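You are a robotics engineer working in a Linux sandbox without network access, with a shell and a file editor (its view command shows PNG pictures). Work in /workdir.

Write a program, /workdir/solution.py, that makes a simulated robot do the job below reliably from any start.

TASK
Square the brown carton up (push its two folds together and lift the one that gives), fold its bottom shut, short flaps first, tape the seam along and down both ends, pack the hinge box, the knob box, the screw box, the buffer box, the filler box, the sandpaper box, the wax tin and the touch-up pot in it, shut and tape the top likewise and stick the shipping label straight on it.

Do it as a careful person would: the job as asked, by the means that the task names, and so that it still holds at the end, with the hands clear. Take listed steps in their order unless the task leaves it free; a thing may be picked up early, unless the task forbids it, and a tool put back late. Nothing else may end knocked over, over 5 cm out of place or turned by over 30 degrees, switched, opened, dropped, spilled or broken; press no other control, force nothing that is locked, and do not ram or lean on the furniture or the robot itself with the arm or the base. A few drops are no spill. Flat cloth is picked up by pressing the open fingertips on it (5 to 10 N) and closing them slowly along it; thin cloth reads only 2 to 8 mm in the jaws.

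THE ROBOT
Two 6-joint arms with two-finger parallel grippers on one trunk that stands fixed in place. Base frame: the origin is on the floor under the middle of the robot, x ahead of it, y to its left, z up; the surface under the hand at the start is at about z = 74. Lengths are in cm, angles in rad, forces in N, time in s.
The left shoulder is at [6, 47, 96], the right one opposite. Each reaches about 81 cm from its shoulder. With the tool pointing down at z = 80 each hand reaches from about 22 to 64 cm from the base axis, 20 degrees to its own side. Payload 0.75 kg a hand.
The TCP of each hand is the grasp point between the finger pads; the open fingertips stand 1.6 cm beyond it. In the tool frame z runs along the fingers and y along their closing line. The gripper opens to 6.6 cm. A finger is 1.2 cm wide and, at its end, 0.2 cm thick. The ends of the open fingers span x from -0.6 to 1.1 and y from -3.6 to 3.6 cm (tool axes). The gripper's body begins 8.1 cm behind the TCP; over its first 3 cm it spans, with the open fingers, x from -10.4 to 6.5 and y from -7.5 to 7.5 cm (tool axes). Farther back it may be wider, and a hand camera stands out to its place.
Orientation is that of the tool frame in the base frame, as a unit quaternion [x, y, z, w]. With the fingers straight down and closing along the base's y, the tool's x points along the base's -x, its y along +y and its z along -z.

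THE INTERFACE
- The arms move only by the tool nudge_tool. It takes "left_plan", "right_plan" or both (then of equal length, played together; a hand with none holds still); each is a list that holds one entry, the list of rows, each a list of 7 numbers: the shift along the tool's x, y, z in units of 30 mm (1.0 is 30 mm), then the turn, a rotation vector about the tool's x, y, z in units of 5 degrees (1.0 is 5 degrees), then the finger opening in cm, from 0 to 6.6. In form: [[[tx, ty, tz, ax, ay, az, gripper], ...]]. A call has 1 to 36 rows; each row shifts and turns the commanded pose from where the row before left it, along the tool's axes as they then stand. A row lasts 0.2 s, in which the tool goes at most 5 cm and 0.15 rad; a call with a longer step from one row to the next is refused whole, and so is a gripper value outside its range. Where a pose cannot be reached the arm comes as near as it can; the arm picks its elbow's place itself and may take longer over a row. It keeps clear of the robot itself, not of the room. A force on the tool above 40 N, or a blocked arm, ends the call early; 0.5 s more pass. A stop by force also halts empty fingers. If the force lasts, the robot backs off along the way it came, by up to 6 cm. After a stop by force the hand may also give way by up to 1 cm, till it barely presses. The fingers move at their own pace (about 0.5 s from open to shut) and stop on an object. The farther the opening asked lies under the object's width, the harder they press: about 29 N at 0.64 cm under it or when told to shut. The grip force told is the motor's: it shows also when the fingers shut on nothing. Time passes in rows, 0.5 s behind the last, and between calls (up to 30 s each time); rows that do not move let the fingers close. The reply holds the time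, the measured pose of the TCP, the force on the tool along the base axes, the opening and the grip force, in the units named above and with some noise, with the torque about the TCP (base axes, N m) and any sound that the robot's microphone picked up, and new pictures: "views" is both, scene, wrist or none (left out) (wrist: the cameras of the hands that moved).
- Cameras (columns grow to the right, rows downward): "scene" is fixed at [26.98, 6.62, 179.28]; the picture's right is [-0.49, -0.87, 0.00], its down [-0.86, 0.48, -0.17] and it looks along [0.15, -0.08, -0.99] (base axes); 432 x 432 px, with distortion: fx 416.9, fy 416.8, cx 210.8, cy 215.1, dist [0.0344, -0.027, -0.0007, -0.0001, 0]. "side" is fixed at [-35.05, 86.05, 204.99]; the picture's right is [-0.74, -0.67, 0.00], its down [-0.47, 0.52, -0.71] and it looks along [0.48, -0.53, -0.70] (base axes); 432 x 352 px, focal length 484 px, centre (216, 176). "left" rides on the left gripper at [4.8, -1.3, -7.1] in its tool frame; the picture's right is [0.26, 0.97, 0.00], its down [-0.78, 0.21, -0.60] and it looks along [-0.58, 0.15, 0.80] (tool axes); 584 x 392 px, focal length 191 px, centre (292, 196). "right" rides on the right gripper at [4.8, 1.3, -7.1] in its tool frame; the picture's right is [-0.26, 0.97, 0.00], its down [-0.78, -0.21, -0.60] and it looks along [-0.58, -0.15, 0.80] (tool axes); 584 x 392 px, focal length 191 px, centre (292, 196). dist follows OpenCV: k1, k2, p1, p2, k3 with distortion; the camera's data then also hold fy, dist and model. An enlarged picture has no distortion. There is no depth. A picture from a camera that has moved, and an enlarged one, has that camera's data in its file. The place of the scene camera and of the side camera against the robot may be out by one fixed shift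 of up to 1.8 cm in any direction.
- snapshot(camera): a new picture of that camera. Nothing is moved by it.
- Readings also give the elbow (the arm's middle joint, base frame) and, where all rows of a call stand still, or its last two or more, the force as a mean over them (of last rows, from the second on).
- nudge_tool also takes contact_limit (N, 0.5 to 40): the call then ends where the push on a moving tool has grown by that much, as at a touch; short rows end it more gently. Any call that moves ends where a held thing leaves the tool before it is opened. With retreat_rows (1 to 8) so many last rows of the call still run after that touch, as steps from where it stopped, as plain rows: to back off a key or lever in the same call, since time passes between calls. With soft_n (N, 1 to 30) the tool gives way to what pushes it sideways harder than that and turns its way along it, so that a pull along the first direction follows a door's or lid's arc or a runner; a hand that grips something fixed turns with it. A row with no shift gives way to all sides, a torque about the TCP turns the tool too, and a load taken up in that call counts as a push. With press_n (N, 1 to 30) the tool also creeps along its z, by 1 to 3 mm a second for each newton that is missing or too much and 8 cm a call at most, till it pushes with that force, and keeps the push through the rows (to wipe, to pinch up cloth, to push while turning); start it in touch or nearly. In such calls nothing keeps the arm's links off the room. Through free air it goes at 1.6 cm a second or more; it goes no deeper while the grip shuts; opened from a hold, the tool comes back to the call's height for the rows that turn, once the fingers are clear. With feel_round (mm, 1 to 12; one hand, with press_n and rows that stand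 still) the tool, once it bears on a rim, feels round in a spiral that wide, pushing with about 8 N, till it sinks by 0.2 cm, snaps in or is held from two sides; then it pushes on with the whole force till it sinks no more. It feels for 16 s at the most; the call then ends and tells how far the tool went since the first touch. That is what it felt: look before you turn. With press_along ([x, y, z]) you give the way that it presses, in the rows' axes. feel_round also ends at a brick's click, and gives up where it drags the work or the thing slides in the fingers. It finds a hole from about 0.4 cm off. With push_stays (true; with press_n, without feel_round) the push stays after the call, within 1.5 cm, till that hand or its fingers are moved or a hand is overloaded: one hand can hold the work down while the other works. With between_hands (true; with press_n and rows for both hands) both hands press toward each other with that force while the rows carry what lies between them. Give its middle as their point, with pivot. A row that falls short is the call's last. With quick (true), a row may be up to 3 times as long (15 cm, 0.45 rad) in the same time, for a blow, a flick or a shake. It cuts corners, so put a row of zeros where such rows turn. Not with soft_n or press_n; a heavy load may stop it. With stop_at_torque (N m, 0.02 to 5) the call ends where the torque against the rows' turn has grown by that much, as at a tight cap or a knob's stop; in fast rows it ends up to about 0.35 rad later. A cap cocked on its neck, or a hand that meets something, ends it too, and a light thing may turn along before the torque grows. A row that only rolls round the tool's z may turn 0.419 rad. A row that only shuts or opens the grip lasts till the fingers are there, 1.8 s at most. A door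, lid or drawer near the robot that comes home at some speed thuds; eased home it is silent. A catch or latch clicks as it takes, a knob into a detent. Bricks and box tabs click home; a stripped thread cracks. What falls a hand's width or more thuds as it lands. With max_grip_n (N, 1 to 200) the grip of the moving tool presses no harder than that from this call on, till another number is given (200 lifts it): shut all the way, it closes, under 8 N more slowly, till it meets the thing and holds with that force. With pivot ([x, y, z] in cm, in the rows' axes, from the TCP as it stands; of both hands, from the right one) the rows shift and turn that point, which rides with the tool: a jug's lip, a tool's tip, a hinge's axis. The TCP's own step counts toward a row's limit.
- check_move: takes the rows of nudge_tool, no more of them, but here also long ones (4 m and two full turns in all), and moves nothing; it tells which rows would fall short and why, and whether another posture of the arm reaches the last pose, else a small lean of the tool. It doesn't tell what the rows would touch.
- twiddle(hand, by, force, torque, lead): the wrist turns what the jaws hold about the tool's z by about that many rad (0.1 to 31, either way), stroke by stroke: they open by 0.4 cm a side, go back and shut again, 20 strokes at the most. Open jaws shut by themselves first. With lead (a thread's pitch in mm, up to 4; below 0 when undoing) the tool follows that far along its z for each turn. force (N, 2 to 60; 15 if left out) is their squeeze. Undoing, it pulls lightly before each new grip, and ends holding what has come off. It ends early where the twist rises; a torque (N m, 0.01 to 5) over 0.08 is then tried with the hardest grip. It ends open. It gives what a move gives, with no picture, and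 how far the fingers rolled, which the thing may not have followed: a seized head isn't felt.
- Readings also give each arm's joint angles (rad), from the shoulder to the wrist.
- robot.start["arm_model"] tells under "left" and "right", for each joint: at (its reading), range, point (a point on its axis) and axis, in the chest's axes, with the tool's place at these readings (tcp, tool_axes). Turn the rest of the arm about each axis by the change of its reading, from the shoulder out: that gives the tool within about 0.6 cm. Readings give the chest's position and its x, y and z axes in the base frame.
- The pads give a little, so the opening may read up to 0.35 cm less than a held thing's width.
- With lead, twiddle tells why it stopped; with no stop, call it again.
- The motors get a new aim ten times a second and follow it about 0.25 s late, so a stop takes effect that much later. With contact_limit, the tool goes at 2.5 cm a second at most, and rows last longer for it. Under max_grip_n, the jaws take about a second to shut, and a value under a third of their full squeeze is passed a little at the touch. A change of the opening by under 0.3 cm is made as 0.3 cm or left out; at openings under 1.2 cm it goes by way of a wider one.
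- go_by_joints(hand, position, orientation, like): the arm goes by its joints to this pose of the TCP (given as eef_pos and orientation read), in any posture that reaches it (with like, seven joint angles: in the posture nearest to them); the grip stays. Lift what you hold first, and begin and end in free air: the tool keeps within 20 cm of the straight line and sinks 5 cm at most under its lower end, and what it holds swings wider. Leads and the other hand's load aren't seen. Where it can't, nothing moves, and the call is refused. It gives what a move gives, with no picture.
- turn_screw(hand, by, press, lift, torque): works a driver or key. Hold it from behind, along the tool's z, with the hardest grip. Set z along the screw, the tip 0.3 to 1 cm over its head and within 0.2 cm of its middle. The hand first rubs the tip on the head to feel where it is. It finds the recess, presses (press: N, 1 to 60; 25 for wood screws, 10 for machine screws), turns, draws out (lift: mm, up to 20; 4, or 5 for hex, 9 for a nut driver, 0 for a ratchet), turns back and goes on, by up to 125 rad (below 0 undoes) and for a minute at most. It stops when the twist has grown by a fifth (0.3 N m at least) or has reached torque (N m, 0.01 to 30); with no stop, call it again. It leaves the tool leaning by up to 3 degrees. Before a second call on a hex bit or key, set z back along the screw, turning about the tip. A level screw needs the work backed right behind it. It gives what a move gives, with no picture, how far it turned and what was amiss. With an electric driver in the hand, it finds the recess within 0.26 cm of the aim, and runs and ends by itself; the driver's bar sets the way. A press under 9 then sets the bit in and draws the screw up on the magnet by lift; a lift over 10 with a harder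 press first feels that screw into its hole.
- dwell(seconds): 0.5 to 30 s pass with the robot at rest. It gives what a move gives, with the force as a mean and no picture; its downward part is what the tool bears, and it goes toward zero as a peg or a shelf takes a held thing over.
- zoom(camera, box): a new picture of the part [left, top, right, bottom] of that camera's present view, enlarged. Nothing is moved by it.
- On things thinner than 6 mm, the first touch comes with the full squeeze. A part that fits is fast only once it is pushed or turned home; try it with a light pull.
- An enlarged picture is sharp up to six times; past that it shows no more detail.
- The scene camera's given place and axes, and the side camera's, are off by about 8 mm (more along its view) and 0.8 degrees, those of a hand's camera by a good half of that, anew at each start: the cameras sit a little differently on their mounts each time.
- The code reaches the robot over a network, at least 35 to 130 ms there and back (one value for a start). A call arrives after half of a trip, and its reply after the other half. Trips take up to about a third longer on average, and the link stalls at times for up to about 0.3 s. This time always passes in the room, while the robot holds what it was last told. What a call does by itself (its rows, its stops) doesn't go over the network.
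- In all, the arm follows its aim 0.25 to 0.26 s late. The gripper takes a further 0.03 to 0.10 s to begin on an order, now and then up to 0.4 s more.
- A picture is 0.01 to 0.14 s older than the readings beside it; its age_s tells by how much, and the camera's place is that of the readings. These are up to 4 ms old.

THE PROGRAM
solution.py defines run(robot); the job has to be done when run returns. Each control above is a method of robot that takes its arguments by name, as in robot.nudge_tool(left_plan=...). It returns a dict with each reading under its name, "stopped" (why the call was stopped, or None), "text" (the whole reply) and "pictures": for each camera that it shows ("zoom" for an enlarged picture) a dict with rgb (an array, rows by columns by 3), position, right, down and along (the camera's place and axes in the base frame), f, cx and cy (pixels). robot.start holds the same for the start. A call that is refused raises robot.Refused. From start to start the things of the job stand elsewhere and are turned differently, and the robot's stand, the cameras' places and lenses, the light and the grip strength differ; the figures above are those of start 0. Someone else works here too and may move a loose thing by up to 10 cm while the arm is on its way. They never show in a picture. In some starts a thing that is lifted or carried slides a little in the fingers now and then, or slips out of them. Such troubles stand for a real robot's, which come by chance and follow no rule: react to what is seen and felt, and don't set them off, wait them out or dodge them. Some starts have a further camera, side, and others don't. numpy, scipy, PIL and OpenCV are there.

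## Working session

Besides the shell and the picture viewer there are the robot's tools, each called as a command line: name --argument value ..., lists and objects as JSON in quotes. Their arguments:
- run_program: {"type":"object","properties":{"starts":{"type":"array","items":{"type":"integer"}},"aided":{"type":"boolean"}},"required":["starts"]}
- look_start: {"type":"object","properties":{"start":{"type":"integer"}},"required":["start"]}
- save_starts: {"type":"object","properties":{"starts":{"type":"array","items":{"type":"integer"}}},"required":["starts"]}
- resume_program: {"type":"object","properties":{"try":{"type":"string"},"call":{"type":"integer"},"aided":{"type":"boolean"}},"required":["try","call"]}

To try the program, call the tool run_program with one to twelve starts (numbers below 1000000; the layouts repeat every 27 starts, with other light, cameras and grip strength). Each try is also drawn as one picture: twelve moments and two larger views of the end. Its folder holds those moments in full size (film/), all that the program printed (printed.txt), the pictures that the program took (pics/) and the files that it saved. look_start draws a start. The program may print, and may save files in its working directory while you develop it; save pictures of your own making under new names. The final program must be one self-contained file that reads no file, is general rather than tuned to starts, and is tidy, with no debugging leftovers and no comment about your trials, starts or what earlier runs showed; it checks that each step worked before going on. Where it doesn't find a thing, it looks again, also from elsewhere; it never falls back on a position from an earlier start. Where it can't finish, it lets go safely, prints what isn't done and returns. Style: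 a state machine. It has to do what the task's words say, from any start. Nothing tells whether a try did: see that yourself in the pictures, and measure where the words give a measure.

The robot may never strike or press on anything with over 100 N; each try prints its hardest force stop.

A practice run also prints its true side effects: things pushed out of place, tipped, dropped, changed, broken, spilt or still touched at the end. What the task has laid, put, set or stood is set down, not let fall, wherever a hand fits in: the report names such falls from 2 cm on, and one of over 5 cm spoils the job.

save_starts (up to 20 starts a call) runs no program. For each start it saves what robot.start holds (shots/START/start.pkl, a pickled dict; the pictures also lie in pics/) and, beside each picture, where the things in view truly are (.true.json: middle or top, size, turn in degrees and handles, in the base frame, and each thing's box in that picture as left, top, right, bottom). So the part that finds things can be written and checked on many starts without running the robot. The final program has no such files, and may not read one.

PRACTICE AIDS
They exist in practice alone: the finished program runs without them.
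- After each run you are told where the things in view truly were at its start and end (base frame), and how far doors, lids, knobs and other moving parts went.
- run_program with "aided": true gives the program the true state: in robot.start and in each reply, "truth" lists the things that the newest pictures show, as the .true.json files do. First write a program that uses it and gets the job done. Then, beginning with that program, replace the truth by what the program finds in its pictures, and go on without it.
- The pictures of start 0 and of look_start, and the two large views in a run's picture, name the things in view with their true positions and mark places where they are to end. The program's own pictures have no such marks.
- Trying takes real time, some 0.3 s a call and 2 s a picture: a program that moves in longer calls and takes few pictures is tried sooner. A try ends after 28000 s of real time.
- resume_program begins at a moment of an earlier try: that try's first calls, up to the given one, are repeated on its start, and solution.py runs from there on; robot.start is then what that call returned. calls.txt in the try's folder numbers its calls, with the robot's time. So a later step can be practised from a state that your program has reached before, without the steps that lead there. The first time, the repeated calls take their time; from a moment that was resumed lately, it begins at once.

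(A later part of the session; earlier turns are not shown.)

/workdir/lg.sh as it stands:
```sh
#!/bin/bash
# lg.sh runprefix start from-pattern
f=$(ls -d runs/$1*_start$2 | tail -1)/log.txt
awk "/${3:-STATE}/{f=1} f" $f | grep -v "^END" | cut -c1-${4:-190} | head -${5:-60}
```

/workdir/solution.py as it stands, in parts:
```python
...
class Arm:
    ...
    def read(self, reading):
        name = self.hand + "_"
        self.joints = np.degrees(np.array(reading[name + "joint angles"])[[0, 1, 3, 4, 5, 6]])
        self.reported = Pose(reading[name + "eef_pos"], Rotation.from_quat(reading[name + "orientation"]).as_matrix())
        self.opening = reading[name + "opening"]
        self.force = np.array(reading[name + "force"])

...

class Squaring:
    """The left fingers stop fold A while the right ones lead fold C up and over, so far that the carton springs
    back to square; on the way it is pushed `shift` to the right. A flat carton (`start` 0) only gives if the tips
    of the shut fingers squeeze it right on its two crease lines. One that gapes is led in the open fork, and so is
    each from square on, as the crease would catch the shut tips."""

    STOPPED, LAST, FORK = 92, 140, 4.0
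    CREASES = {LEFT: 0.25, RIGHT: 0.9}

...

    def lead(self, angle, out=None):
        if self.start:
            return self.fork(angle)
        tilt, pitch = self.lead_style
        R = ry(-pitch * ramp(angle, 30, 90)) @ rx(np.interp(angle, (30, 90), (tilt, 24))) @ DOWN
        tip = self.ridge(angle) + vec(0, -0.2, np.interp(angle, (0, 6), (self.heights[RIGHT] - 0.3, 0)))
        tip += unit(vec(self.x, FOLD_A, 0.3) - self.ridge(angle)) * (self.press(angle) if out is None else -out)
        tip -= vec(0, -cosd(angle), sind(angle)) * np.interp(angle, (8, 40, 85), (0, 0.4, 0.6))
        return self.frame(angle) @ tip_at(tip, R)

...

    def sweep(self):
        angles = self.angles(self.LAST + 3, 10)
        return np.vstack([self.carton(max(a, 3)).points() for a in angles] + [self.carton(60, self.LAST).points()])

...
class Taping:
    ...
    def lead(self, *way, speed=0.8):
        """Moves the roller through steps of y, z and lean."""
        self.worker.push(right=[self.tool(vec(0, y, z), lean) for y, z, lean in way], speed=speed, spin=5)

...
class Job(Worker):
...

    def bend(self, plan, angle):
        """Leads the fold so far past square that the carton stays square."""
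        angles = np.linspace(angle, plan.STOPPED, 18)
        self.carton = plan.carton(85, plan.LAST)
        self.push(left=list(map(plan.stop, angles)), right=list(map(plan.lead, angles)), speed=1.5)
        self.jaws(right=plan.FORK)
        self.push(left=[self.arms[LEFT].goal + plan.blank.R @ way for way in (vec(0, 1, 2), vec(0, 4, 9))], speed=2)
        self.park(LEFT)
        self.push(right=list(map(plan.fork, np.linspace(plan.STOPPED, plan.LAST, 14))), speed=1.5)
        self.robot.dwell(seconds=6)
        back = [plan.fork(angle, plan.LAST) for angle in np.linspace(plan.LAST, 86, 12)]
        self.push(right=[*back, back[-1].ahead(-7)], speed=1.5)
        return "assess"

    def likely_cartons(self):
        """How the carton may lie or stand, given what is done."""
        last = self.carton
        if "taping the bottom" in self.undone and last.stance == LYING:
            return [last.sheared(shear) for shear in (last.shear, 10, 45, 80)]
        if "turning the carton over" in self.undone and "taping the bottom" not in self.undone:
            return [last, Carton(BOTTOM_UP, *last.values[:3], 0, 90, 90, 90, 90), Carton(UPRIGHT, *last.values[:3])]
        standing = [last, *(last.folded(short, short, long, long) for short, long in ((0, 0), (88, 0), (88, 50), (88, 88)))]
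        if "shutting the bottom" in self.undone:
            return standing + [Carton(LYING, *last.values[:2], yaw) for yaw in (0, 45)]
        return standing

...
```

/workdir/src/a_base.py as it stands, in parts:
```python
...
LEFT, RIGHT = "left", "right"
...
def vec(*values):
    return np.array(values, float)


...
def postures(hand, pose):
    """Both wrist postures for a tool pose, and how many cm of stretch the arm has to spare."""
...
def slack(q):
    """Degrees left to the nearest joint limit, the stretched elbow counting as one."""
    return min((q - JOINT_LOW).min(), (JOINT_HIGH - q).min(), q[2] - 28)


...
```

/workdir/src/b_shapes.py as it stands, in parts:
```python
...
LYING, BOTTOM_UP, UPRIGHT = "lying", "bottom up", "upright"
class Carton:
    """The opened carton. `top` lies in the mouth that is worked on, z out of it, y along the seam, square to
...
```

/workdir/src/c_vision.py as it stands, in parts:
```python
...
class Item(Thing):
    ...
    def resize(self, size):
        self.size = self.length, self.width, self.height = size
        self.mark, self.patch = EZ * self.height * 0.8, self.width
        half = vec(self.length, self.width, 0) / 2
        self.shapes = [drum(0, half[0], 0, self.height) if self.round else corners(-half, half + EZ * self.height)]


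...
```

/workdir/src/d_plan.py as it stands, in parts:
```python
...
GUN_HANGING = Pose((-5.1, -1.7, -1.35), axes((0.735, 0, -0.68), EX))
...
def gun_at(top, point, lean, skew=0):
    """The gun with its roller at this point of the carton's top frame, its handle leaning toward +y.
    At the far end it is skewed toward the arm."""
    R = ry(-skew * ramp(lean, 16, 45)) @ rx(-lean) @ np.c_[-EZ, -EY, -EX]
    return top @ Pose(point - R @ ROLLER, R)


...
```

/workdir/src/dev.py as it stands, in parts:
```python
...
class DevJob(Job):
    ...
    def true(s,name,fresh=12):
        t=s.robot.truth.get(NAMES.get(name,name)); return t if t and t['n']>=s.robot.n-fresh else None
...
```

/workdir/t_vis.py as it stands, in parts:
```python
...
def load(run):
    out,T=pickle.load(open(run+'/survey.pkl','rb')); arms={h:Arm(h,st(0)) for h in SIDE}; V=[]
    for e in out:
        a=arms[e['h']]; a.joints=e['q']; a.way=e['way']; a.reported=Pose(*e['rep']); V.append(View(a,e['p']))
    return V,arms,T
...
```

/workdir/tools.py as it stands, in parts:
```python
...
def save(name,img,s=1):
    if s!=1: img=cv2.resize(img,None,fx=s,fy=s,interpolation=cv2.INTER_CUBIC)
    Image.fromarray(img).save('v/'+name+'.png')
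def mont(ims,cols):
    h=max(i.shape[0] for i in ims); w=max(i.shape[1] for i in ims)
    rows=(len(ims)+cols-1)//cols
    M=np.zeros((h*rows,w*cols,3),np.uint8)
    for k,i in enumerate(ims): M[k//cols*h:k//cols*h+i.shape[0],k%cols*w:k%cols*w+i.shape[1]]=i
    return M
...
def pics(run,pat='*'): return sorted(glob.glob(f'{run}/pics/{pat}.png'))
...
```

```bash
cd /workdir && for f in $(grep -l "  TAPE" runs/*/log.txt); do awk -v f=$f 'BEGIN{sub("runs/","",f);sub("/log.txt","",f)} /^STATE tape/{if(o)print f,o; o="@"$3":"} /  TAPE/&&/RIP/{gsub(/[\[\]]/,""); o=o" "(($2<-11||$2>11.55)&&$3<0.2?"w"$3:$2)} /heard:.*snap/&&!/NOTE/{o=o" S"} END{if(o)print f,o}' $f; done | awk '{n=0;for(i=3;i<=NF;i++)if($i!="S")n++; print n,$0}' | sort -n | tail -14 | cut -c1-200
```

```text
0 087_start47 @874:
13 088_start44 @1028: -10.24 -9.61 -11.4 -8.4 -6.4 -4.4 -2.4 -0.4 1.6 3.6 5.6 7.6 10.6 S
13 088_start44 @672: -10.24 -9.61 -11.4 -8.9 -5.4 -3.4 -0.4 0.6 3.6 4.6 7.6 9.6 S 11.29 S
14 087_start31 @130: w-4.2 w-2.2 -11.4 -9.4 -7.4 -5.4 -2.9 -1.4 1.1 1.6 4.6 6.6 8.6 10.6 S
14 087_start47 @351: w-4.2 w-2.2 w-0.6 -11.4 -9.4 -8.4 -5.4 -4.4 -0.4 2.6 4.6 7.6 8.6 10.6 S
15 087_start31 @378: w-4.2 w-2.2 w-0.6 -11.4 -9.4 -8.4 -6.4 -4.4 -2.4 -0.4 2.6 4.6 6.6 8.6 10.6 S
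15 087_start47 @126: w-4.2 w-2.2 w-0.6 -11.4 -9.4 -7.4 -5.4 -3.4 -1.4 0.6 2.6 5.6 7.6 10.1 11.5 S
15 088_start44 @359: w-4.1 -10.66 -10.66 -11.4 -7.4 -4.4 -3.4 -1.4 0.6 2.6 4.6 6.6 8.6 10.6 10.24 S
16 088_start29 @313: w-4.1 w-2.1 w-1.1 -11.4 -10.4 -8.4 -6.4 -3.4 -1.4 2.6 4.6 6.6 9.1 11.1 11.29 10.66 S
16 088_start44 @544: w-4.1 -10.66 w-0.8 -11.4 -9.4 -8.4 -6.4 -4.4 -2.4 -0.4 1.6 3.6 5.6 8.6 10.6 10.24 S
17 088_start29 @188: w-4.1 w-2.1 w-1.1 w-0.2 -9.4 -7.4 -5.4 -3.4 -1.4 0.6 2.6 4.6 6.6 8.6 10.6 11.29 10.66 S
17 088_start44 @897: w-4.1 -10.66 w-0.8 -11.4 -9.4 -7.4 -5.4 -3.4 -1.4 0.6 2.6 4.6 6.6 8.6 10.6 10.24 9.61 S
18 088_start29 @641: w-4.1 S w-3.1 w-2.1 -11.4 -10.4 -7.4 -5.4 -3.4 -1.4 0.6 2.6 4.6 6.6 8.6 11.1 w-0.7 w-3.7 S w-4.5 S
18 088_start44 @179: -10.24 -9.61 w-0.5 -10.24 -11.4 -8.9 -6.4 -4.4 -3.4 -1.4 1.6 3.6 5.6 7.6 9.6 11.5 11.2 11.2 S
```

```bash
cd /workdir && python3 - <<'E'
import re
s=open('runs/087_start29/solution.py').read()
i=s.index('    def bend(self'); print(s[i:s.index('    def likely_cartons')])
i=s.index('    def lead(self, angle'); print(s[i:s.index('    def sweep')])
i=s.index('class Squaring'); print([l for l in s[i:i+900].split('\n') if 'LAST' in l][:1])
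E
grep -l "true \[" runs/*/log.txt | xargs grep -c "TAPE.*RIP.*true \[" | grep -v ":0"
```

```text
    def bend(self, plan, angle):
        """Leads the fold so far past square that the carton stays square."""
        angles = np.linspace(angle, plan.STOPPED, 18)
        self.carton = plan.carton(85, plan.LAST)
        self.push(left=list(map(plan.stop, angles)), right=list(map(plan.lead, angles)), speed=1.5)
        self.push(left=[self.arms[LEFT].goal + plan.blank.R @ way for way in (vec(0, 1, 2), vec(0, 4, 9))], speed=2)
        self.park(LEFT)
        self.push(right=list(map(plan.lead, np.linspace(plan.STOPPED, plan.LAST, 14))), speed=1.5)
        self.robot.dwell(seconds=6)
        self.push(right=[*map(plan.lead, np.linspace(plan.LAST, 86, 12)), plan.lead(86).ahead(-7)], speed=1.5)
        return "assess"


    def lead(self, angle, out=None, reached=0):
        tilt, pitch = self.lead_style
        along = vec(0, -cosd(angle), sind(angle))
        ridge = vec(self.x, HINGE_B, 0.3) + 17.1 * along
        if self.start:
            tilt = np.interp(angle, (40, 90, 150), (28 + tilt, 30, 10))
            inner = 1 / cosd(tilt) if angle + tilt < 90 else cosd(tilt) + sind(tilt) * cosd(angle) / sind(angle)
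            R = ry(-pitch) @ rx(tilt) @ DOWN
            sunk = np.interp(angle, (45, 80, 110, 140), (0, 1, 1, 0.3))
            tip = ridge + vec(0, self.gap * inner, -sunk) - R[:, 1] * self.gap / 2
        else:
            R = ry(-pitch * ramp(angle, 30, 90)) @ rx(np.interp(angle, (30, 90, 150), (tilt, 24, 18))) @ DOWN
            tip = ridge + vec(0, -0.2, np.interp(angle, (0, 6), (self.heights[RIGHT] - 0.3, 0)))
            tip += unit(vec(self.x, FOLD_A, 0.3) - ridge) * (self.press(angle) if out is None else -out)
            tip -= along * np.interp(angle, (8, 40, 85, 105, 135), (0, 0.4, 0.9, 0.9, 0.2))
        return self.frame(max(angle, reached)) @ tip_at(tip, R)

    def angles(self, last, step):
        return np.linspace(self.start, last, int((last - self.start) / step) + 2)

    def stop_way(self):
        beside = self.stop(self.start, 1.3) + -self.CREASES[LEFT] * EZ
        return [beside + 7 * EZ, beside, *map(self.stop, self.angles(self.STOPPED, 16))]

    def lead_way(self):
        beside = self.lead(self.start).ahead(-1.5) if self.start else self.lead(0, 1.3) + -self.CREASES[RIGHT] * EZ
        above = beside.ahead(-3) + 3 * EZ if self.start else beside + 7 * EZ
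        return [above, beside, *map(self.lead, self.angles(self.LAST, 20))]


['    STOPPED, LAST = 92, 142']
runs/087_start31/log.txt:29
runs/087_start47/log.txt:29
```

```bash
cd /workdir && for s in 31 47; do echo == $s; awk '/^STATE tape/{n++} n==1' runs/087_start$s/log.txt | grep "  TAPE" | sed 's/  TAPE //; s/aside //; s/trim //; s/true//' | awk '{gsub(/[\[\]]/,""); if(($1<-11||$1>11) && ($3==0.0)) print}' | cut -c1-80 | awk 'NR<=40' | awk '{printf "%s,%s %s %s | %s %s %s\n",$1,$2,$4,($8=="RIP"?"*":""),$(NF-2),$(NF-1),$NF}' | head -30 | column -c 160; done; sed -n 138,144p src/b_shapes.py
```

```text
== 31
== 47


ROLLER = vec(14.1, -5.15, 0)
ROLL, ROLL_RADIUS = vec(3.85, 0.7, 0), 5.3
GUN_HIGH = 2.9
GUN = np.vstack([drum(ROLL, ROLL_RADIUS, -2.9, 2.5), drum(ROLL, ROLL_RADIUS, -1, 1), drum(ROLLER, 1.2, -2.6, 2.6),
                 [vec(x, -1.7 + y, z) for x in np.arange(-15, -1.5, 1.2) for y in (-1.1, 1.1) for z in (-1.7, 1.7)]])bash: column: command not found
bash: column: command not found
```

```bash
cd /workdir && for s in 31 47; do echo == $s; awk '/^STATE tape/{n++} n==1' runs/087_start$s/log.txt | grep "  TAPE" | sed 's/  TAPE //; s/aside //; s/trim //; s/true//' | awk '{gsub(/[\[\]]/,""); if(($1<-11||$1>11) && ($3==0.0)) print}' | awk '{printf "%s,%s %s%s -> %.1f %.1f %.1f\n",$1,$2,$4,($8=="RIP"?"*":""),$(NF-2),$(NF-1),$NF}' | head -32 | paste - - - ; done
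```

```text
== 31
-14.2,-4.2 d-0.6 -> -0.1 -14.2 -4.7	-13.6,-4.2 d0.0 -> -0.0 -13.9 -4.7	-13.1,-4.2 d0.5 -> -0.1 -13.9 -4.6
-12.6,-4.2 d1.0 -> 0.1 -14.0 -4.8	-12.,-4.2 d1.6 -> 0.1 -13.9 -4.8	-14.4,-4.2 d-0.8 -> 0.3 -14.9 -4.2
-14.2,-0.9 d-0.6 -> 0.4 -14.7 -1.2	-13.6,-0.9 d0.0 -> 0.2 -14.3 -2.0	-13.1,-0.9 d0.5 -> 0.1 -13.9 -1.6
-12.6,-0.9 d1.0 -> 0.2 -13.9 -1.8	-12.,-0.9 d1.6 -> 0.0 -13.9 -1.8	-14.4,-0.9 d-0.8 -> 0.3 -15.2 -1.1
== 47
-14.2,-4.2 d-0.6 -> 0.1 -14.4 -4.5	-13.6,-4.2 d0.0 -> 0.4 -13.9 -4.3	-13.1,-4.2 d0.5 -> 0.4 -13.9 -4.4
-12.6,-4.2 d1.0 -> 0.5 -13.8 -4.4	-12.,-4.2 d1.6 -> 0.6 -14.0 -4.5	-14.4,-4.2 d-0.8 -> 0.7 -14.9 -3.9
14.2,-0.7 d-0.6 -> -0.5 14.9 -0.9	13.6,-0.7 d0.0 -> -0.2 14.1 -0.9	13.1,-0.7 d0.5 -> -0.2 13.6 -1.0
12.6,-0.7 d1.0 -> -0.3 13.4 -1.2	12.,-0.7 d1.6 -> -0.5 13.4 -1.3	14.4,-0.7 d-0.8 -> -0.6 14.8 -0.9
```

```bash
cd /workdir && cat > t_far.py <<'E'
import glob
exec(''.join(open(f).read() for f in sorted(glob.glob('src/[a-d]_*.py'))))
np.set_printoptions(precision=0,suppress=True,linewidth=200)
for w in ((35.3,-9,53.5),(35.3,-9,48.5),(35.3,-9,58.5),(36.6,-8,54),(38.3,-9,53.5),(35.3,-11.5,53.5)):
    top=Carton(BOTTOM_UP,*w).top
    print(w)
    for lean in (58,66,72):
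        o=''
        for skew in (0,8,16):
            q=postures(RIGHT,gun_at(top,vec(0,14.6,-2),lean,skew)@GUN_HANGING)[0][0]
            o+='  s%d q0 %.0f q2 %.0f q5 %.0f sl %.0f'%(skew,q[0],q[2],q[4],slack(q))
        print('  ',lean,o)
E
python3 t_far.py
```

```text
(35.3, -9, 53.5)
   58   s0 q0 102 q2 55 q5 89 sl 7  s8 q0 104 q2 65 q5 88 sl 5  s16 q0 107 q2 73 q5 89 sl 2
   66   s0 q0 104 q2 50 q5 92 sl 5  s8 q0 106 q2 59 q5 92 sl 3  s16 q0 107 q2 65 q5 94 sl 2
   72   s0 q0 105 q2 45 q5 95 sl 4  s8 q0 106 q2 53 q5 95 sl 3  s16 q0 108 q2 59 q5 97 sl 1
(35.3, -9, 48.5)
   58   s0 q0 100 q2 35 q5 95 sl 7  s8 q0 102 q2 50 q5 92 sl 7  s16 q0 104 q2 60 q5 93 sl 5
   66   s0 q0 102 q2 20 q5 99 sl -8  s8 q0 103 q2 39 q5 97 sl 6  s16 q0 105 q2 49 q5 97 sl 4
   72   s0 q0 102 q2 11 q5 101 sl -17  s8 q0 104 q2 29 q5 100 sl 1  s16 q0 105 q2 39 q5 100 sl 4
(35.3, -9, 58.5)
   58   s0 q0 104 q2 69 q5 84 sl 5  s8 q0 107 q2 78 q5 84 sl 2  s16 q0 109 q2 85 q5 85 sl 0
   66   s0 q0 106 q2 65 q5 88 sl 3  s8 q0 108 q2 72 q5 89 sl 1  s16 q0 110 q2 78 q5 91 sl -1
   72   s0 q0 107 q2 63 q5 90 sl 2  s8 q0 109 q2 69 q5 92 sl 0  s16 q0 110 q2 73 q5 95 sl -1
(36.6, -8, 54)
   58   s0 q0 101 q2 53 q5 87 sl 8  s8 q0 103 q2 64 q5 86 sl 6  s16 q0 105 q2 72 q5 87 sl 4
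   66   s0 q0 103 q2 48 q5 91 sl 6  s8 q0 104 q2 57 q5 91 sl 5  s16 q0 106 q2 64 q5 92 sl 3
   72   s0 q0 104 q2 43 q5 93 sl 5  s8 q0 105 q2 52 q5 94 sl 4  s16 q0 106 q2 58 q5 96 sl 3
(38.3, -9, 53.5)
   58   s0 q0 99 q2 58 q5 85 sl 10  s8 q0 101 q2 68 q5 84 sl 8  s16 q0 103 q2 76 q5 86 sl 6
   66   s0 q0 101 q2 53 q5 89 sl 8  s8 q0 103 q2 62 q5 89 sl 6  s16 q0 104 q2 68 q5 91 sl 5
   72   s0 q0 102 q2 50 q5 92 sl 7  s8 q0 103 q2 57 q5 92 sl 6  s16 q0 105 q2 62 q5 94 sl 4
(35.3, -11.5, 53.5)
   58   s0 q0 103 q2 66 q5 87 sl 6  s8 q0 105 q2 74 q5 87 sl 4  s16 q0 107 q2 81 q5 89 sl 2
   66   s0 q0 105 q2 62 q5 91 sl 4  s8 q0 106 q2 69 q5 92 sl 3  s16 q0 108 q2 74 q5 94 sl 1
   72   s0 q0 106 q2 58 q5 94 sl 3  s8 q0 107 q2 64 q5 95 sl 2  s16 q0 108 q2 69 q5 98 sl 1
```

```bash
cd /workdir && ./lg.sh 088 31 "STATE square 94" 170 14; ./lg.sh 088 33 "STATE square 138" 170 13; grep -c "STATE square" runs/0[6-8]*/log.txt | grep -v ":0" | tr '\n' ' '; for d in 086_start47 087_start38 087_start29 078_start47; do grep -A40 "STATE open_up" runs/$d/log.txt | grep -E "CARTON" | cut -c1-110 | head -2; done
```

```text
STATE square 94 t 197
  PLAN plan_squaring -1.45 slide [0. 0.] shift 3 x 0 stop (27, 40, 0) fork (22, 0) 0.8s
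95 201 meet_folds:1885 r [44.4 -29.8 88.6] e[-0.1 0. 0. ] F[-6 0 1] g4.0
96 207 meet_folds:1886 l [38.9 7.4 81. ] e[-0.2 -0.4 0.2] F[-4 4 2] g0.0
97 208 settle:386 l [39. 7.8 80.6] e[-0.1 0. -0.2] F[1 -1 3] g0.0
98 209 square:1932 l [39.2 7.7 74.2] e[0.1 -0. 0.4] F[-7 10 13] g0.0 r [44.2 -27.3 83.7] e[0. 0.1 0.1] F[1 -1 3] g4.0
99 214 bend:1939 l [39.6 3.3 75.1] e[-0.1 -0.1 0. ] F[-4 4 3] g0.0 r [42.9 -18.2 89.6] e[0.1 -0. 0.1] F[-5 -4 1] g4.0
100 215 bend:1940 r [42.9 -18.2 89.5] e[0.1 -0. 0.1] F[-5 -3 1] g4.0
101 217 bend:1941 l [38.8 7. 84.1] e[-0.3 -0.3 0.1] F[6 -4 -3] g0.0
102 220 park:1568 l [27.9 33. 110. ] e[-0.1 -0. 0. ] F[0 -1 -3] g6.6
103 224 bend:1943 r [41.4 -6.8 84.7] e[0.3 -0.2 0.1] F[-6 -6 0] g4.0
105 234 bend:1946 r [43.6 -23.2 95.5] e[0.1 0. 0. ] F[1 1 -4] g4.0
STATE assess 105 t 234
106 237 measure_carton:1652 l [30.1 -0.5 108.8] e[-0.3 0.3 0.1] F[-4 7 -5] g6.6
STATE square 138 t 314
  PLAN plan_squaring 4.06 slide [0. 0.] shift 9 x 2 stop (14, 20, 0) fork (22, 0) 0.8s
139 318 meet_folds:1885 r [48.3 -16.9 88.8] e[-0.1 0.1 -0. ] F[-8 -3 2] g4.0
140 324 meet_folds:1886 l [34. 17.7 80.9] e[0.1 -0.1 0.1] F[1 -2 3] g0.0
141 326 square:1932 l [34.2 17.9 74. ] e[0.3 0. 0.3] F[1 0 2] g0.0 r [47.6 -14.8 84. ] e[0.1 0.1 0.1] F[3 0 2] g4.0
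142 331 bend:1939 l [36.8 12. 75.3] e[0.4 0.1 0.3] F[-5 6 3] g0.0 r [46.4 -11.8 89.9] e[0.1 0.1 0.5] F[-2 -2 -2] g4.0
143 332 bend:1940 r [46.4 -11.8 89.9] e[0.1 0.1 0.5] F[-2 -1 -3] g4.0
144 334 bend:1941 l [35. 15.7 84.3] e[0.1 0. 0.2] F[4 -5 -3] g0.0
145 337 park:1568 l [27.9 32.9 110.1] e[-0.1 -0.1 0.1] F[-1 1 -4] g6.6
146 340 bend:1943 r [41.9 -1. 84.9] e[0. 0.1 0.3] F[-9 -10 -1] g4.0
148 351 bend:1946 r [48.1 -16.6 95.5] e[-0.1 -0.1 0.1] F[-2 0 -4] g4.0
STATE assess 148 t 351
149 353 measure_carton:1652 l [30.9 1.8 104.9] e[0.1 0.1 -0.3] F[-4 7 -3] g6.6
runs/073_start29/log.txt:1 runs/073_start34/log.txt:1 runs/073_start36/log.txt:1 runs/073_start37/log.txt:1 runs/078_start29/log.txt:1 runs/087_start38/log.txt:2 runs/088_start31/log.txt:6 runs/088_start33/log.txt:4 runs/088_start34/log.txt:3 runs/088_start38/log.txt:2 runs/088_start43/log.txt:6 runs/088_start47/log.txt:1   CARTON assess lying 4 m0.93 [36.9 -12.8 -3. ] err [-0.2 0.3 -0.2] yaw 1 tilt 0 wall [2.6]/5 flaps [0.4, -0.1
  CARTON assess lying 4 m0.92 [36.8 -15.1 -6. ] err [-0.1 0.1 -0.2] yaw 0 tilt 0 wall [6.7]/9 flaps [0.8, -0.1
  CARTON assess lying 4 m0.22 [33.5 -16.3 -2.7] err [5.9 0.9 -7.7] yaw 20 tilt 31 wall [101.4]/100 flaps [-0.0
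  CARTON assess lying 4 m0.80 [42.3 -11.2 -13.6] err [0.4 -0.3 -0.2] yaw -1 tilt 0 wall [88.3]/90 flaps [-0.0,
```

```bash
cd /workdir && for d in 073_start29 073_start34 073_start36 073_start37 078_start29 087_start38; do echo == $d; grep -E "^STATE (square|stand|open_up|clear)|CARTON assess" runs/$d/log.txt | sed -E 's/.*(tilt.*\/[0-9]+) flaps.*/   \1/' | awk '{printf "%s ",$0} END{print ""}' | cut -c1-330; done; ls runs/088_start33/film; sed -n 85,137p src/b_shapes.py | grep -vE '^\s*$' | head -60
```

```text
== 073_start29
STATE clear 8 t 20 STATE square 20 t 51 
== 073_start34
STATE clear 8 t 20 STATE square 8 t 20 
== 073_start36
STATE clear 8 t 20 STATE square 26 t 49    tilt 0 wall [2.0]/7 
== 073_start37
STATE clear 8 t 20 STATE square 36 t 69 
== 078_start29
STATE clear 8 t 20 STATE clear 42 t 93 STATE open_up 58 t 120    tilt 0 wall [23.9]/26 STATE square 89 t 168    tilt 0 wall [17.5]/20 STATE clear 108 t 214 STATE clear 113 t 230 STATE open_up 113 t 230    tilt 0 wall [88.1]/89 STATE stand 141 t 286    tilt 90 wall [80.2]/85    tilt 90 wall [88.2]/89    tilt 90 wall [88.2]/89    
== 087_start38
STATE clear 16 t 45 STATE clear 35 t 93 STATE open_up 35 t 93    tilt 0 wall [2.6]/5 STATE clear 65 t 145 STATE open_up 65 t 145    tilt 0 wall [6.7]/9 STATE clear 96 t 200 STATE clear 101 t 215 STATE open_up 101 t 215    tilt 0 wall [8.7]/11 STATE clear 131 t 268 STATE clear 149 t 304 STATE open_up 161 t 332    tilt 1 wall [28.
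00_0s.png
01_30s.png
02_65s.png
03_96s.png
04_126s.png
05_167s.png
06_246s.png
07_310s.png
08_391s.png
09_488s.png
10_598s.png
11_611s.png
LYING, BOTTOM_UP, UPRIGHT = "lying", "bottom up", "upright"
class Carton:
    """The opened carton. `top` lies in the mouth that is worked on, z out of it, y along the seam, square to
    the long wall at +x. `flaps` are the angles at that mouth: the short ones at -y and +y, the long at -x and +x."""
    def __init__(self, stance, x, y, yaw, shear=0.0, *flaps):
        self.stance, self.shear, self.flaps = stance, shear, tuple(flaps or (0, 0, 0, 0))
        self.values = vec(x, y, yaw, shear, *self.flaps)
        self.depth = 2 * HIGH + FLAP * (stance != UPRIGHT)
        self.foot = on_table(x, y, yaw)
        self.top = self.foot + EZ * (self.depth + 0.1 * (stance == UPRIGHT))
        if stance == LYING:
            self.top = self.foot @ Pose((-HIGH, 0, WIDE * (2 * cosd(shear) - 1)), ry(-90))
    def folded(self, *flaps):
        return Carton(self.stance, *self.values[:4], *flaps)
    def sheared(self, shear, turned=0):
        """The carton lying on the same spot, sheared so and turned by so much."""
        x, y, _ = self.foot @ vec(0, 2 * WIDE * (sind(self.shear) - sind(shear)), 0)
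        return Carton(LYING, x, y, self.values[2] + turned, shear)
    def around(self):
        """Like cartons, shifted and turned about this one."""
        return [self] + [Carton(self.stance, *(self.values + np.r_[x, y, yaw, np.zeros(5)]))
                         for x, y in ((0, 0), (7, 0), (0, 7), (-7, 0), (0, -7)) for yaw in (-25, 25)]
    def panels(self):
        """The corners of the four walls and the four flaps."""
        back = np.array([(WIDE, -LONG, 0), (WIDE, LONG, 0)])
        front = back + 2 * WIDE * vec(-cosd(self.shear), sind(self.shear), 0)
        edges = np.array([(front[0], back[0]), (back[1], front[1]), (front[1], front[0]), back])
        along = edges[:, 1] - edges[:, 0]
        inward = np.cross(EZ, along) / np.linalg.norm(along, axis=1, keepdims=True)
        angles = np.array(self.flaps)[:, None]
        hinges = edges + 0.3 * EZ * vec(0, 0, 1, 1)[:, None, None]
        tips = hinges + FLAP * (inward * sind(angles) + EZ * cosd(angles))[:, None]
        walls = np.concatenate([edges, edges - EZ * self.depth], axis=1)
        return self.top @ np.concatenate([walls, np.concatenate([hinges, tips], axis=1)])
    def shapes(self):
        panels = self.panels()
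        return [*panels, *([panels[:2, 2:].reshape(-1, 3)] if self.stance == UPRIGHT else [])]
    def blocks(self):
        return [Block("carton", Pose((b + c) / 2, axes(c - a, b - a)),
                      (np.linalg.norm(b - a) / 2, 0.15, np.linalg.norm(c - a) / 2)) for a, b, c, _ in self.panels()]
    def points(self):
        u, v = np.mgrid[0:1:9j, 0:1:7j].reshape(2, -1, 1)
        return np.vstack([a + u * (b - a) + v * (c - a) for a, b, c, _ in self.panels()])
```

```bash
cd /workdir && ./lg.sh 088 29 "STATE clear 8" 150 44 | tail -27; sed -n 420,500p src/d_plan.py
```

```text
18 48 put_down:1881 l [45.6 20.7 82.2] e[0.3 -0.1 0.5] F[-2 1 -4] g6.6
  SEE touch-up pot True m0.93 moved 0.3 err [0.2 -0.3] 0
  PLAN pick_options hinge box [37. 14.] 25 0.3s
  PLAN plan_setting_aside hinge box 7.12 ('left', 0, 0, 0) [37. 14.] -> [58.5 31.5] 0.4s
  PLAN pick_options knob box [28. 26.] 17 0.5s
  PLAN plan_setting_aside knob box 7.09 ('left', 0, 0, 0) [28. 26.] -> [58.5 31.5] 0.5s
20 52 pick:1848 l [37.4 13.9 81.6] e[0.3 0. 0.3] F[6 -6 -3] g6.6
21 53 settle:386 l [37.1 14. 81. ] e[0. 0.2 -0.3] F[0 0 1] g6.6
22 54 settle:386 l [37. 14. 81.1] e[-0.1 0.1 -0.2] F[5 -6 -3] g6.6
  SEE hinge box True m0.96 moved 0.1 err [0. -0.4] 0
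24 56 pick:1857 l [36.9 13.9 75.2] e[-0.2 0.1 -0.1] F[1 -2 2] g6.6
25 58 pick:1859 l [37. 13.9 75.2] e[-0.2 0.1 -0.1] F[2 -2 9] g4.7
26 59 pick:1865 l [37.1 13.7 81.5] e[-0. -0.1 0.2] F[0 0 -5] g4.7
27 64 put_down:1875 l [58.6 31.3 81.1] e[-0.1 -0.1 -0.2] F[-11 3 -1] g4.7
28 66 put_down:1877 l [59.5 31.7 77.4] e[0. 0. 0.] F[-5 2 0] g2.5 stopped in row 5 (left hand): the force on the tool passed its limit at 40 N (the re
  NOTE 28 put_down:1877 stopped in row 5 (left hand): the force on the tool passed its limit at 40 N (the readings are from after the stop); the comma
TROUBLE clear 28 stopped in row 5 (left hand): the force on the tool passed its limit at 40 N (the readings are from after the stop); the commanded po
STATE recover 29 t 66
30 67 unhand:2310 r [27.9 -33.4 109.8] e[-0.1 -0.4 -0.2] F[-2 0 -1] g6.6
31 69 draw_back:1583 l [59.7 31.4 85.2] e[0.3 -0.2 0.8] F[-1 0 -4] g0.0
32 73 put_down:1875 l [37.4 13.7 81.6] e[0.2 -0.1 0.3] F[6 -7 -2] g0.0
33 74 settle:386 l [36.7 13.8 81.2] e[-0.4 -0. -0.1] F[-1 2 1] g0.0
34 75 settle:386 l [37.1 13.7 81.3] e[-0. -0.1 0. ] F[-4 4 1] g0.0
35 76 put_down:1877 l [37.2 13.7 75.4] e[0.1 -0. -0. ] F[1 0 3] g0.0
TROUBLE recover 35 the hinge box slipped out [2324, 2317]
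STATE recover 36 t 76
37 78 unhand:2310 l [37.2 13.9 75.2] e[0.1 0.1 -0.2] F[0 0 3] g3.0 r [27.9 -33.5 109.8] e[-0.1 -0.5 -0.2] F[1 0 0] g6.6
    R = rz(yaw) @ rx(lean) @ ry(-pitch) @ DOWN
    tips = max(0.6 + 2.6 * abs(sind(lean)), item.height - 2.3) + 0.3 * abs(sind(pitch))
    return Pose(EZ * (tips - TIP * R[2, 2]) + R[:, 1] * R[2, 1] * (item.height / 2 - tips - TIP) - 0.25 * R[:, 0], R)


def wide_for(item, spare=2.2):
    return round(min(OPEN, item.width + spare), 1)


def pick_options(item, obstacles):
    """For each hand and pitch, the best way to take the item with its merit, best first."""
    period = 15 if item.round else 90 if item.length < item.width + 0.5 else 180
    found = []
    for hand, pitch in product(SIDE, range(-48, 49, 6)):
        def merit(yaw, off, lean):
            grasp = item.pose @ item_grip(item, pitch, yaw + off, lean)
            above = [grasp, grasp + 4 * EZ]
            return rate(hand, above, wide_for(item, 2.2 + abs(off) / 20), obstacles, enough=1.2) - abs(off) / 30 - abs(lean) / 15

        value, style = best_of(product(range(0, 360, period), [0] if item.round else (0, -12, 12, -24, 24), [0]), merit)
        if value < 0.8 and not item.round:
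            value, style = best_of(product(range(0, 360, period), (0, -12, 12, -24, 24), (0, -9, 9, -17, 17)), merit)
        if value > -0.2:
            found.append((value - abs(pitch) / 80, Pick(hand, pitch, style[0] + style[1], style[2])))
    return sorted(found, reverse=True)


def in_slot(foot, item, place, facing, lean, nod):
    """The held item's frame at its place; it leans so that the hand stays between the flaps."""
    x, y, z = place
    R = ry(-np.sign(x) * lean) @ rz(-90 * facing) @ ry(-nod)
    return foot @ Pose((x, y, z + item.width / 2 * sind(lean) + item.length / 2 * abs(sind(nod))), R)


def way_into(foot, hand, place, release):
    """Tool poses from over the carton's flaps down to the release."""
    over = Pose(foot @ vec(0, place[1] * 0.3, 24), release.R)
    for _ in range(10):
        if ease(postures(hand, over)[0][0]) < 4:
            over = Pose(over.p, turn(np.cross(EZ, shoulder(hand) - over.p), 4) @ over.R)
    return [over, release + (8.5 - place[2]) * EZ, release]


def plan_packing(item, picks, foot, place, obstacles):
    """The merit, the best of the picks and the way of holding the item at its place (facing, lean, nod)."""
    def merit(pick, facing, lean, nod):
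        release = in_slot(foot, item, place, facing, lean, nod) @ item_grip(item, pick.pitch)
        way = [release + (8.5 - place[2]) * part * EZ for part in (0, 0.5, 1)]
        return rate(pick.hand, way, wide_for(item, 1.2), obstacles, enough=0.7) - abs(nod) / 25 - lean / 100

    found = (-np.inf, None, None)
    for taking, pick in picks:
        if taking + 1.85 + min(taking, 1.85) > found[0]:
            placing, style = best_of(product([pick], (1, -1), (15, 19, 23), (0, -8, 8, -14, 14)), merit)
            found = max(found, (taking + placing + min(taking, placing), pick, style[1:]), key=lambda one: one[0])
    return found


def plan_setting_aside(item, busy, clutter, obstacles):
    """The merit, the pick and the held item's frame at a free place, away from the `busy` points."""
    places = np.mgrid[24:66:1.5, -60:44:1.5, TABLE + 1:TABLE + 2].reshape(3, -1).T
    free = np.min([cKDTree(busy[:, :2]).query(places[:, :2])[0] + 0.5, clutter.margin(places) + 1,
                   *(obstacle.distance(places) for obstacle in obstacles)], axis=0) - np.hypot(item.length, item.width) / 2

    found = (-np.inf, None, None)
    for taking, pick in pick_options(item, obstacles)[:10]:
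        stretch = np.linalg.norm((places - shoulder(pick.hand))[:, :2], axis=1)
        liking = 1.5 * np.minimum(free / 2.5, 1) - np.maximum(stretch - 52, 0) / 14 - np.maximum(26 - stretch, 0) / 10
        liking -= np.linalg.norm(places - item.pose.p, axis=1) / 150
        liking[(free < 0.3) | (stretch > 57 + 20 * abs(sind(pick.pitch)))] = -np.inf
        for _ in range(5):
            k = liking.argmax()
            if taking + 2 + min(taking, 2) + liking[k] <= found[0]:
                break
            spot, outward = places[k, :2], heading(places[k] - shoulder(pick.hand))

            def merit(aside):
                release = on_table(*spot, outward + aside) @ item_grip(item, pick.pitch)
                return rate(pick.hand, [release, release + 4 * EZ], wide_for(item), obstacles) - abs(wrap(aside, 180)) / 90

            placing, (aside,) = best_of(product(range(-180, 180, 30)), merit)
```

```bash
cd /workdir && ls runs/088_start29/pics | head -30 | tr '\n' ' '; python3 - <<'E'
import json,glob
for f in glob.glob('shots/2/pics/*scene*.true.json'):
    for t in json.load(open(f))['things']: print(t['name'],t['centre'],t.get('size'),t['yaw'])
E
cat tools.py | head -30
```

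```text
000_left.json 000_left.png 000_right.json 000_right.png 000_scene.json 000_scene.png 000_side.json 000_side.png 001_left.json 001_left.png 001_right.json 001_right.png 002_left.json 002_left.png 002_right.json 002_right.png 003_left.json 003_left.png 003_right.json 003_right.png 005_left.json 005_left.png 005_right.json 005_right.png 006_left.json 006_left.png 006_right.json 006_right.png 007_left.json 007_left.png brown carton [41.0, -3.5, 74.2] [24.0, 10.1, 0.4] -90.0
hinge box [37.1, 13.9, 75.8] [7.0, 4.8, 3.6] -92.0
import pickle, json, numpy as np, cv2
from PIL import Image
def st(i): return pickle.load(open(f'shots/{i}/start.pkl','rb'))
def truth(i):
    import glob
    out={}
    for f in sorted(glob.glob(f'shots/{i}/pics/*.true.json')):
        for t in json.load(open(f))['things']: out.setdefault(t['name'],t)
    return out
def save(name,img,s=1):
    if s!=1: img=cv2.resize(img,None,fx=s,fy=s,interpolation=cv2.INTER_CUBIC)
    Image.fromarray(img).save('v/'+name+'.png')
def mont(ims,cols):
    h=max(i.shape[0] for i in ims); w=max(i.shape[1] for i in ims)
    rows=(len(ims)+cols-1)//cols
    M=np.zeros((h*rows,w*cols,3),np.uint8)
    for k,i in enumerate(ims): M[k//cols*h:k//cols*h+i.shape[0],k%cols*w:k%cols*w+i.shape[1]]=i
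    return M
import glob, sys, os
def lastrun():
    return sorted(glob.glob('runs/*'))[-1]
def pic(path):
    d=json.load(open(path[:-4]+'.json')); d={k:(np.array(v) if isinstance(v,list) else v) for k,v in d.items()}
    d['rgb']=np.array(Image.open(path).convert('RGB')); return d
def pics(run,pat='*'): return sorted(glob.glob(f'{run}/pics/{pat}.png'))
def show(paths,cols=3,s=1,name='a'):
    ims=[]
    for p in paths:
        im=np.array(Image.open(p).convert('RGB'))
        if s!=1: im=cv2.resize(im,None,fx=s,fy=s,interpolation=cv2.INTER_AREA if s<1 else cv2.INTER_CUBIC)Traceback (most recent call last):
  File "<stdin>", line 3, in <module>
KeyError: 'centre'
```

```bash
cd /workdir && ls runs/088_start29/pics | grep -E "scene|left" | sed -n 8,22p | tr '\n' ' '; python3 - <<'E'
from tools import *
P=pics('runs/088_start29','02[89]_scene')+pics('runs/088_start29','03[0-9]_scene')
ims=[np.array(Image.open(p).convert('RGB')) for p in P[:1]]
L=pics('runs/088_start29','0[67][0-9]_left'); print(P,L)
ims=[cv2.resize(ims[0][:300,:300],None,fx=2,fy=2,interpolation=cv2.INTER_CUBIC)]+[np.array(Image.open('runs/088_start29/pics/004_left.png' if os.path.exists('runs/088_start29/pics/004_left.png') else 'runs/088_start29/pics/003_left.png').convert('RGB'))]
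save('a',mont(ims,2))
E
```

```text
002_left.png 003_left.json 003_left.png 005_left.json 005_left.png 006_left.json 006_left.png 007_left.json 007_left.png 009_left.json 009_left.png 010_left.json 010_left.png 015_left.json 015_left.png ['runs/088_start29/pics/038_scene.png'] ['runs/088_start29/pics/062_left.png', 'runs/088_start29/pics/064_left.png', 'runs/088_start29/pics/068_left.png', 'runs/088_start29/pics/070_left.png', 'runs/088_start29/pics/073_left.png']
```

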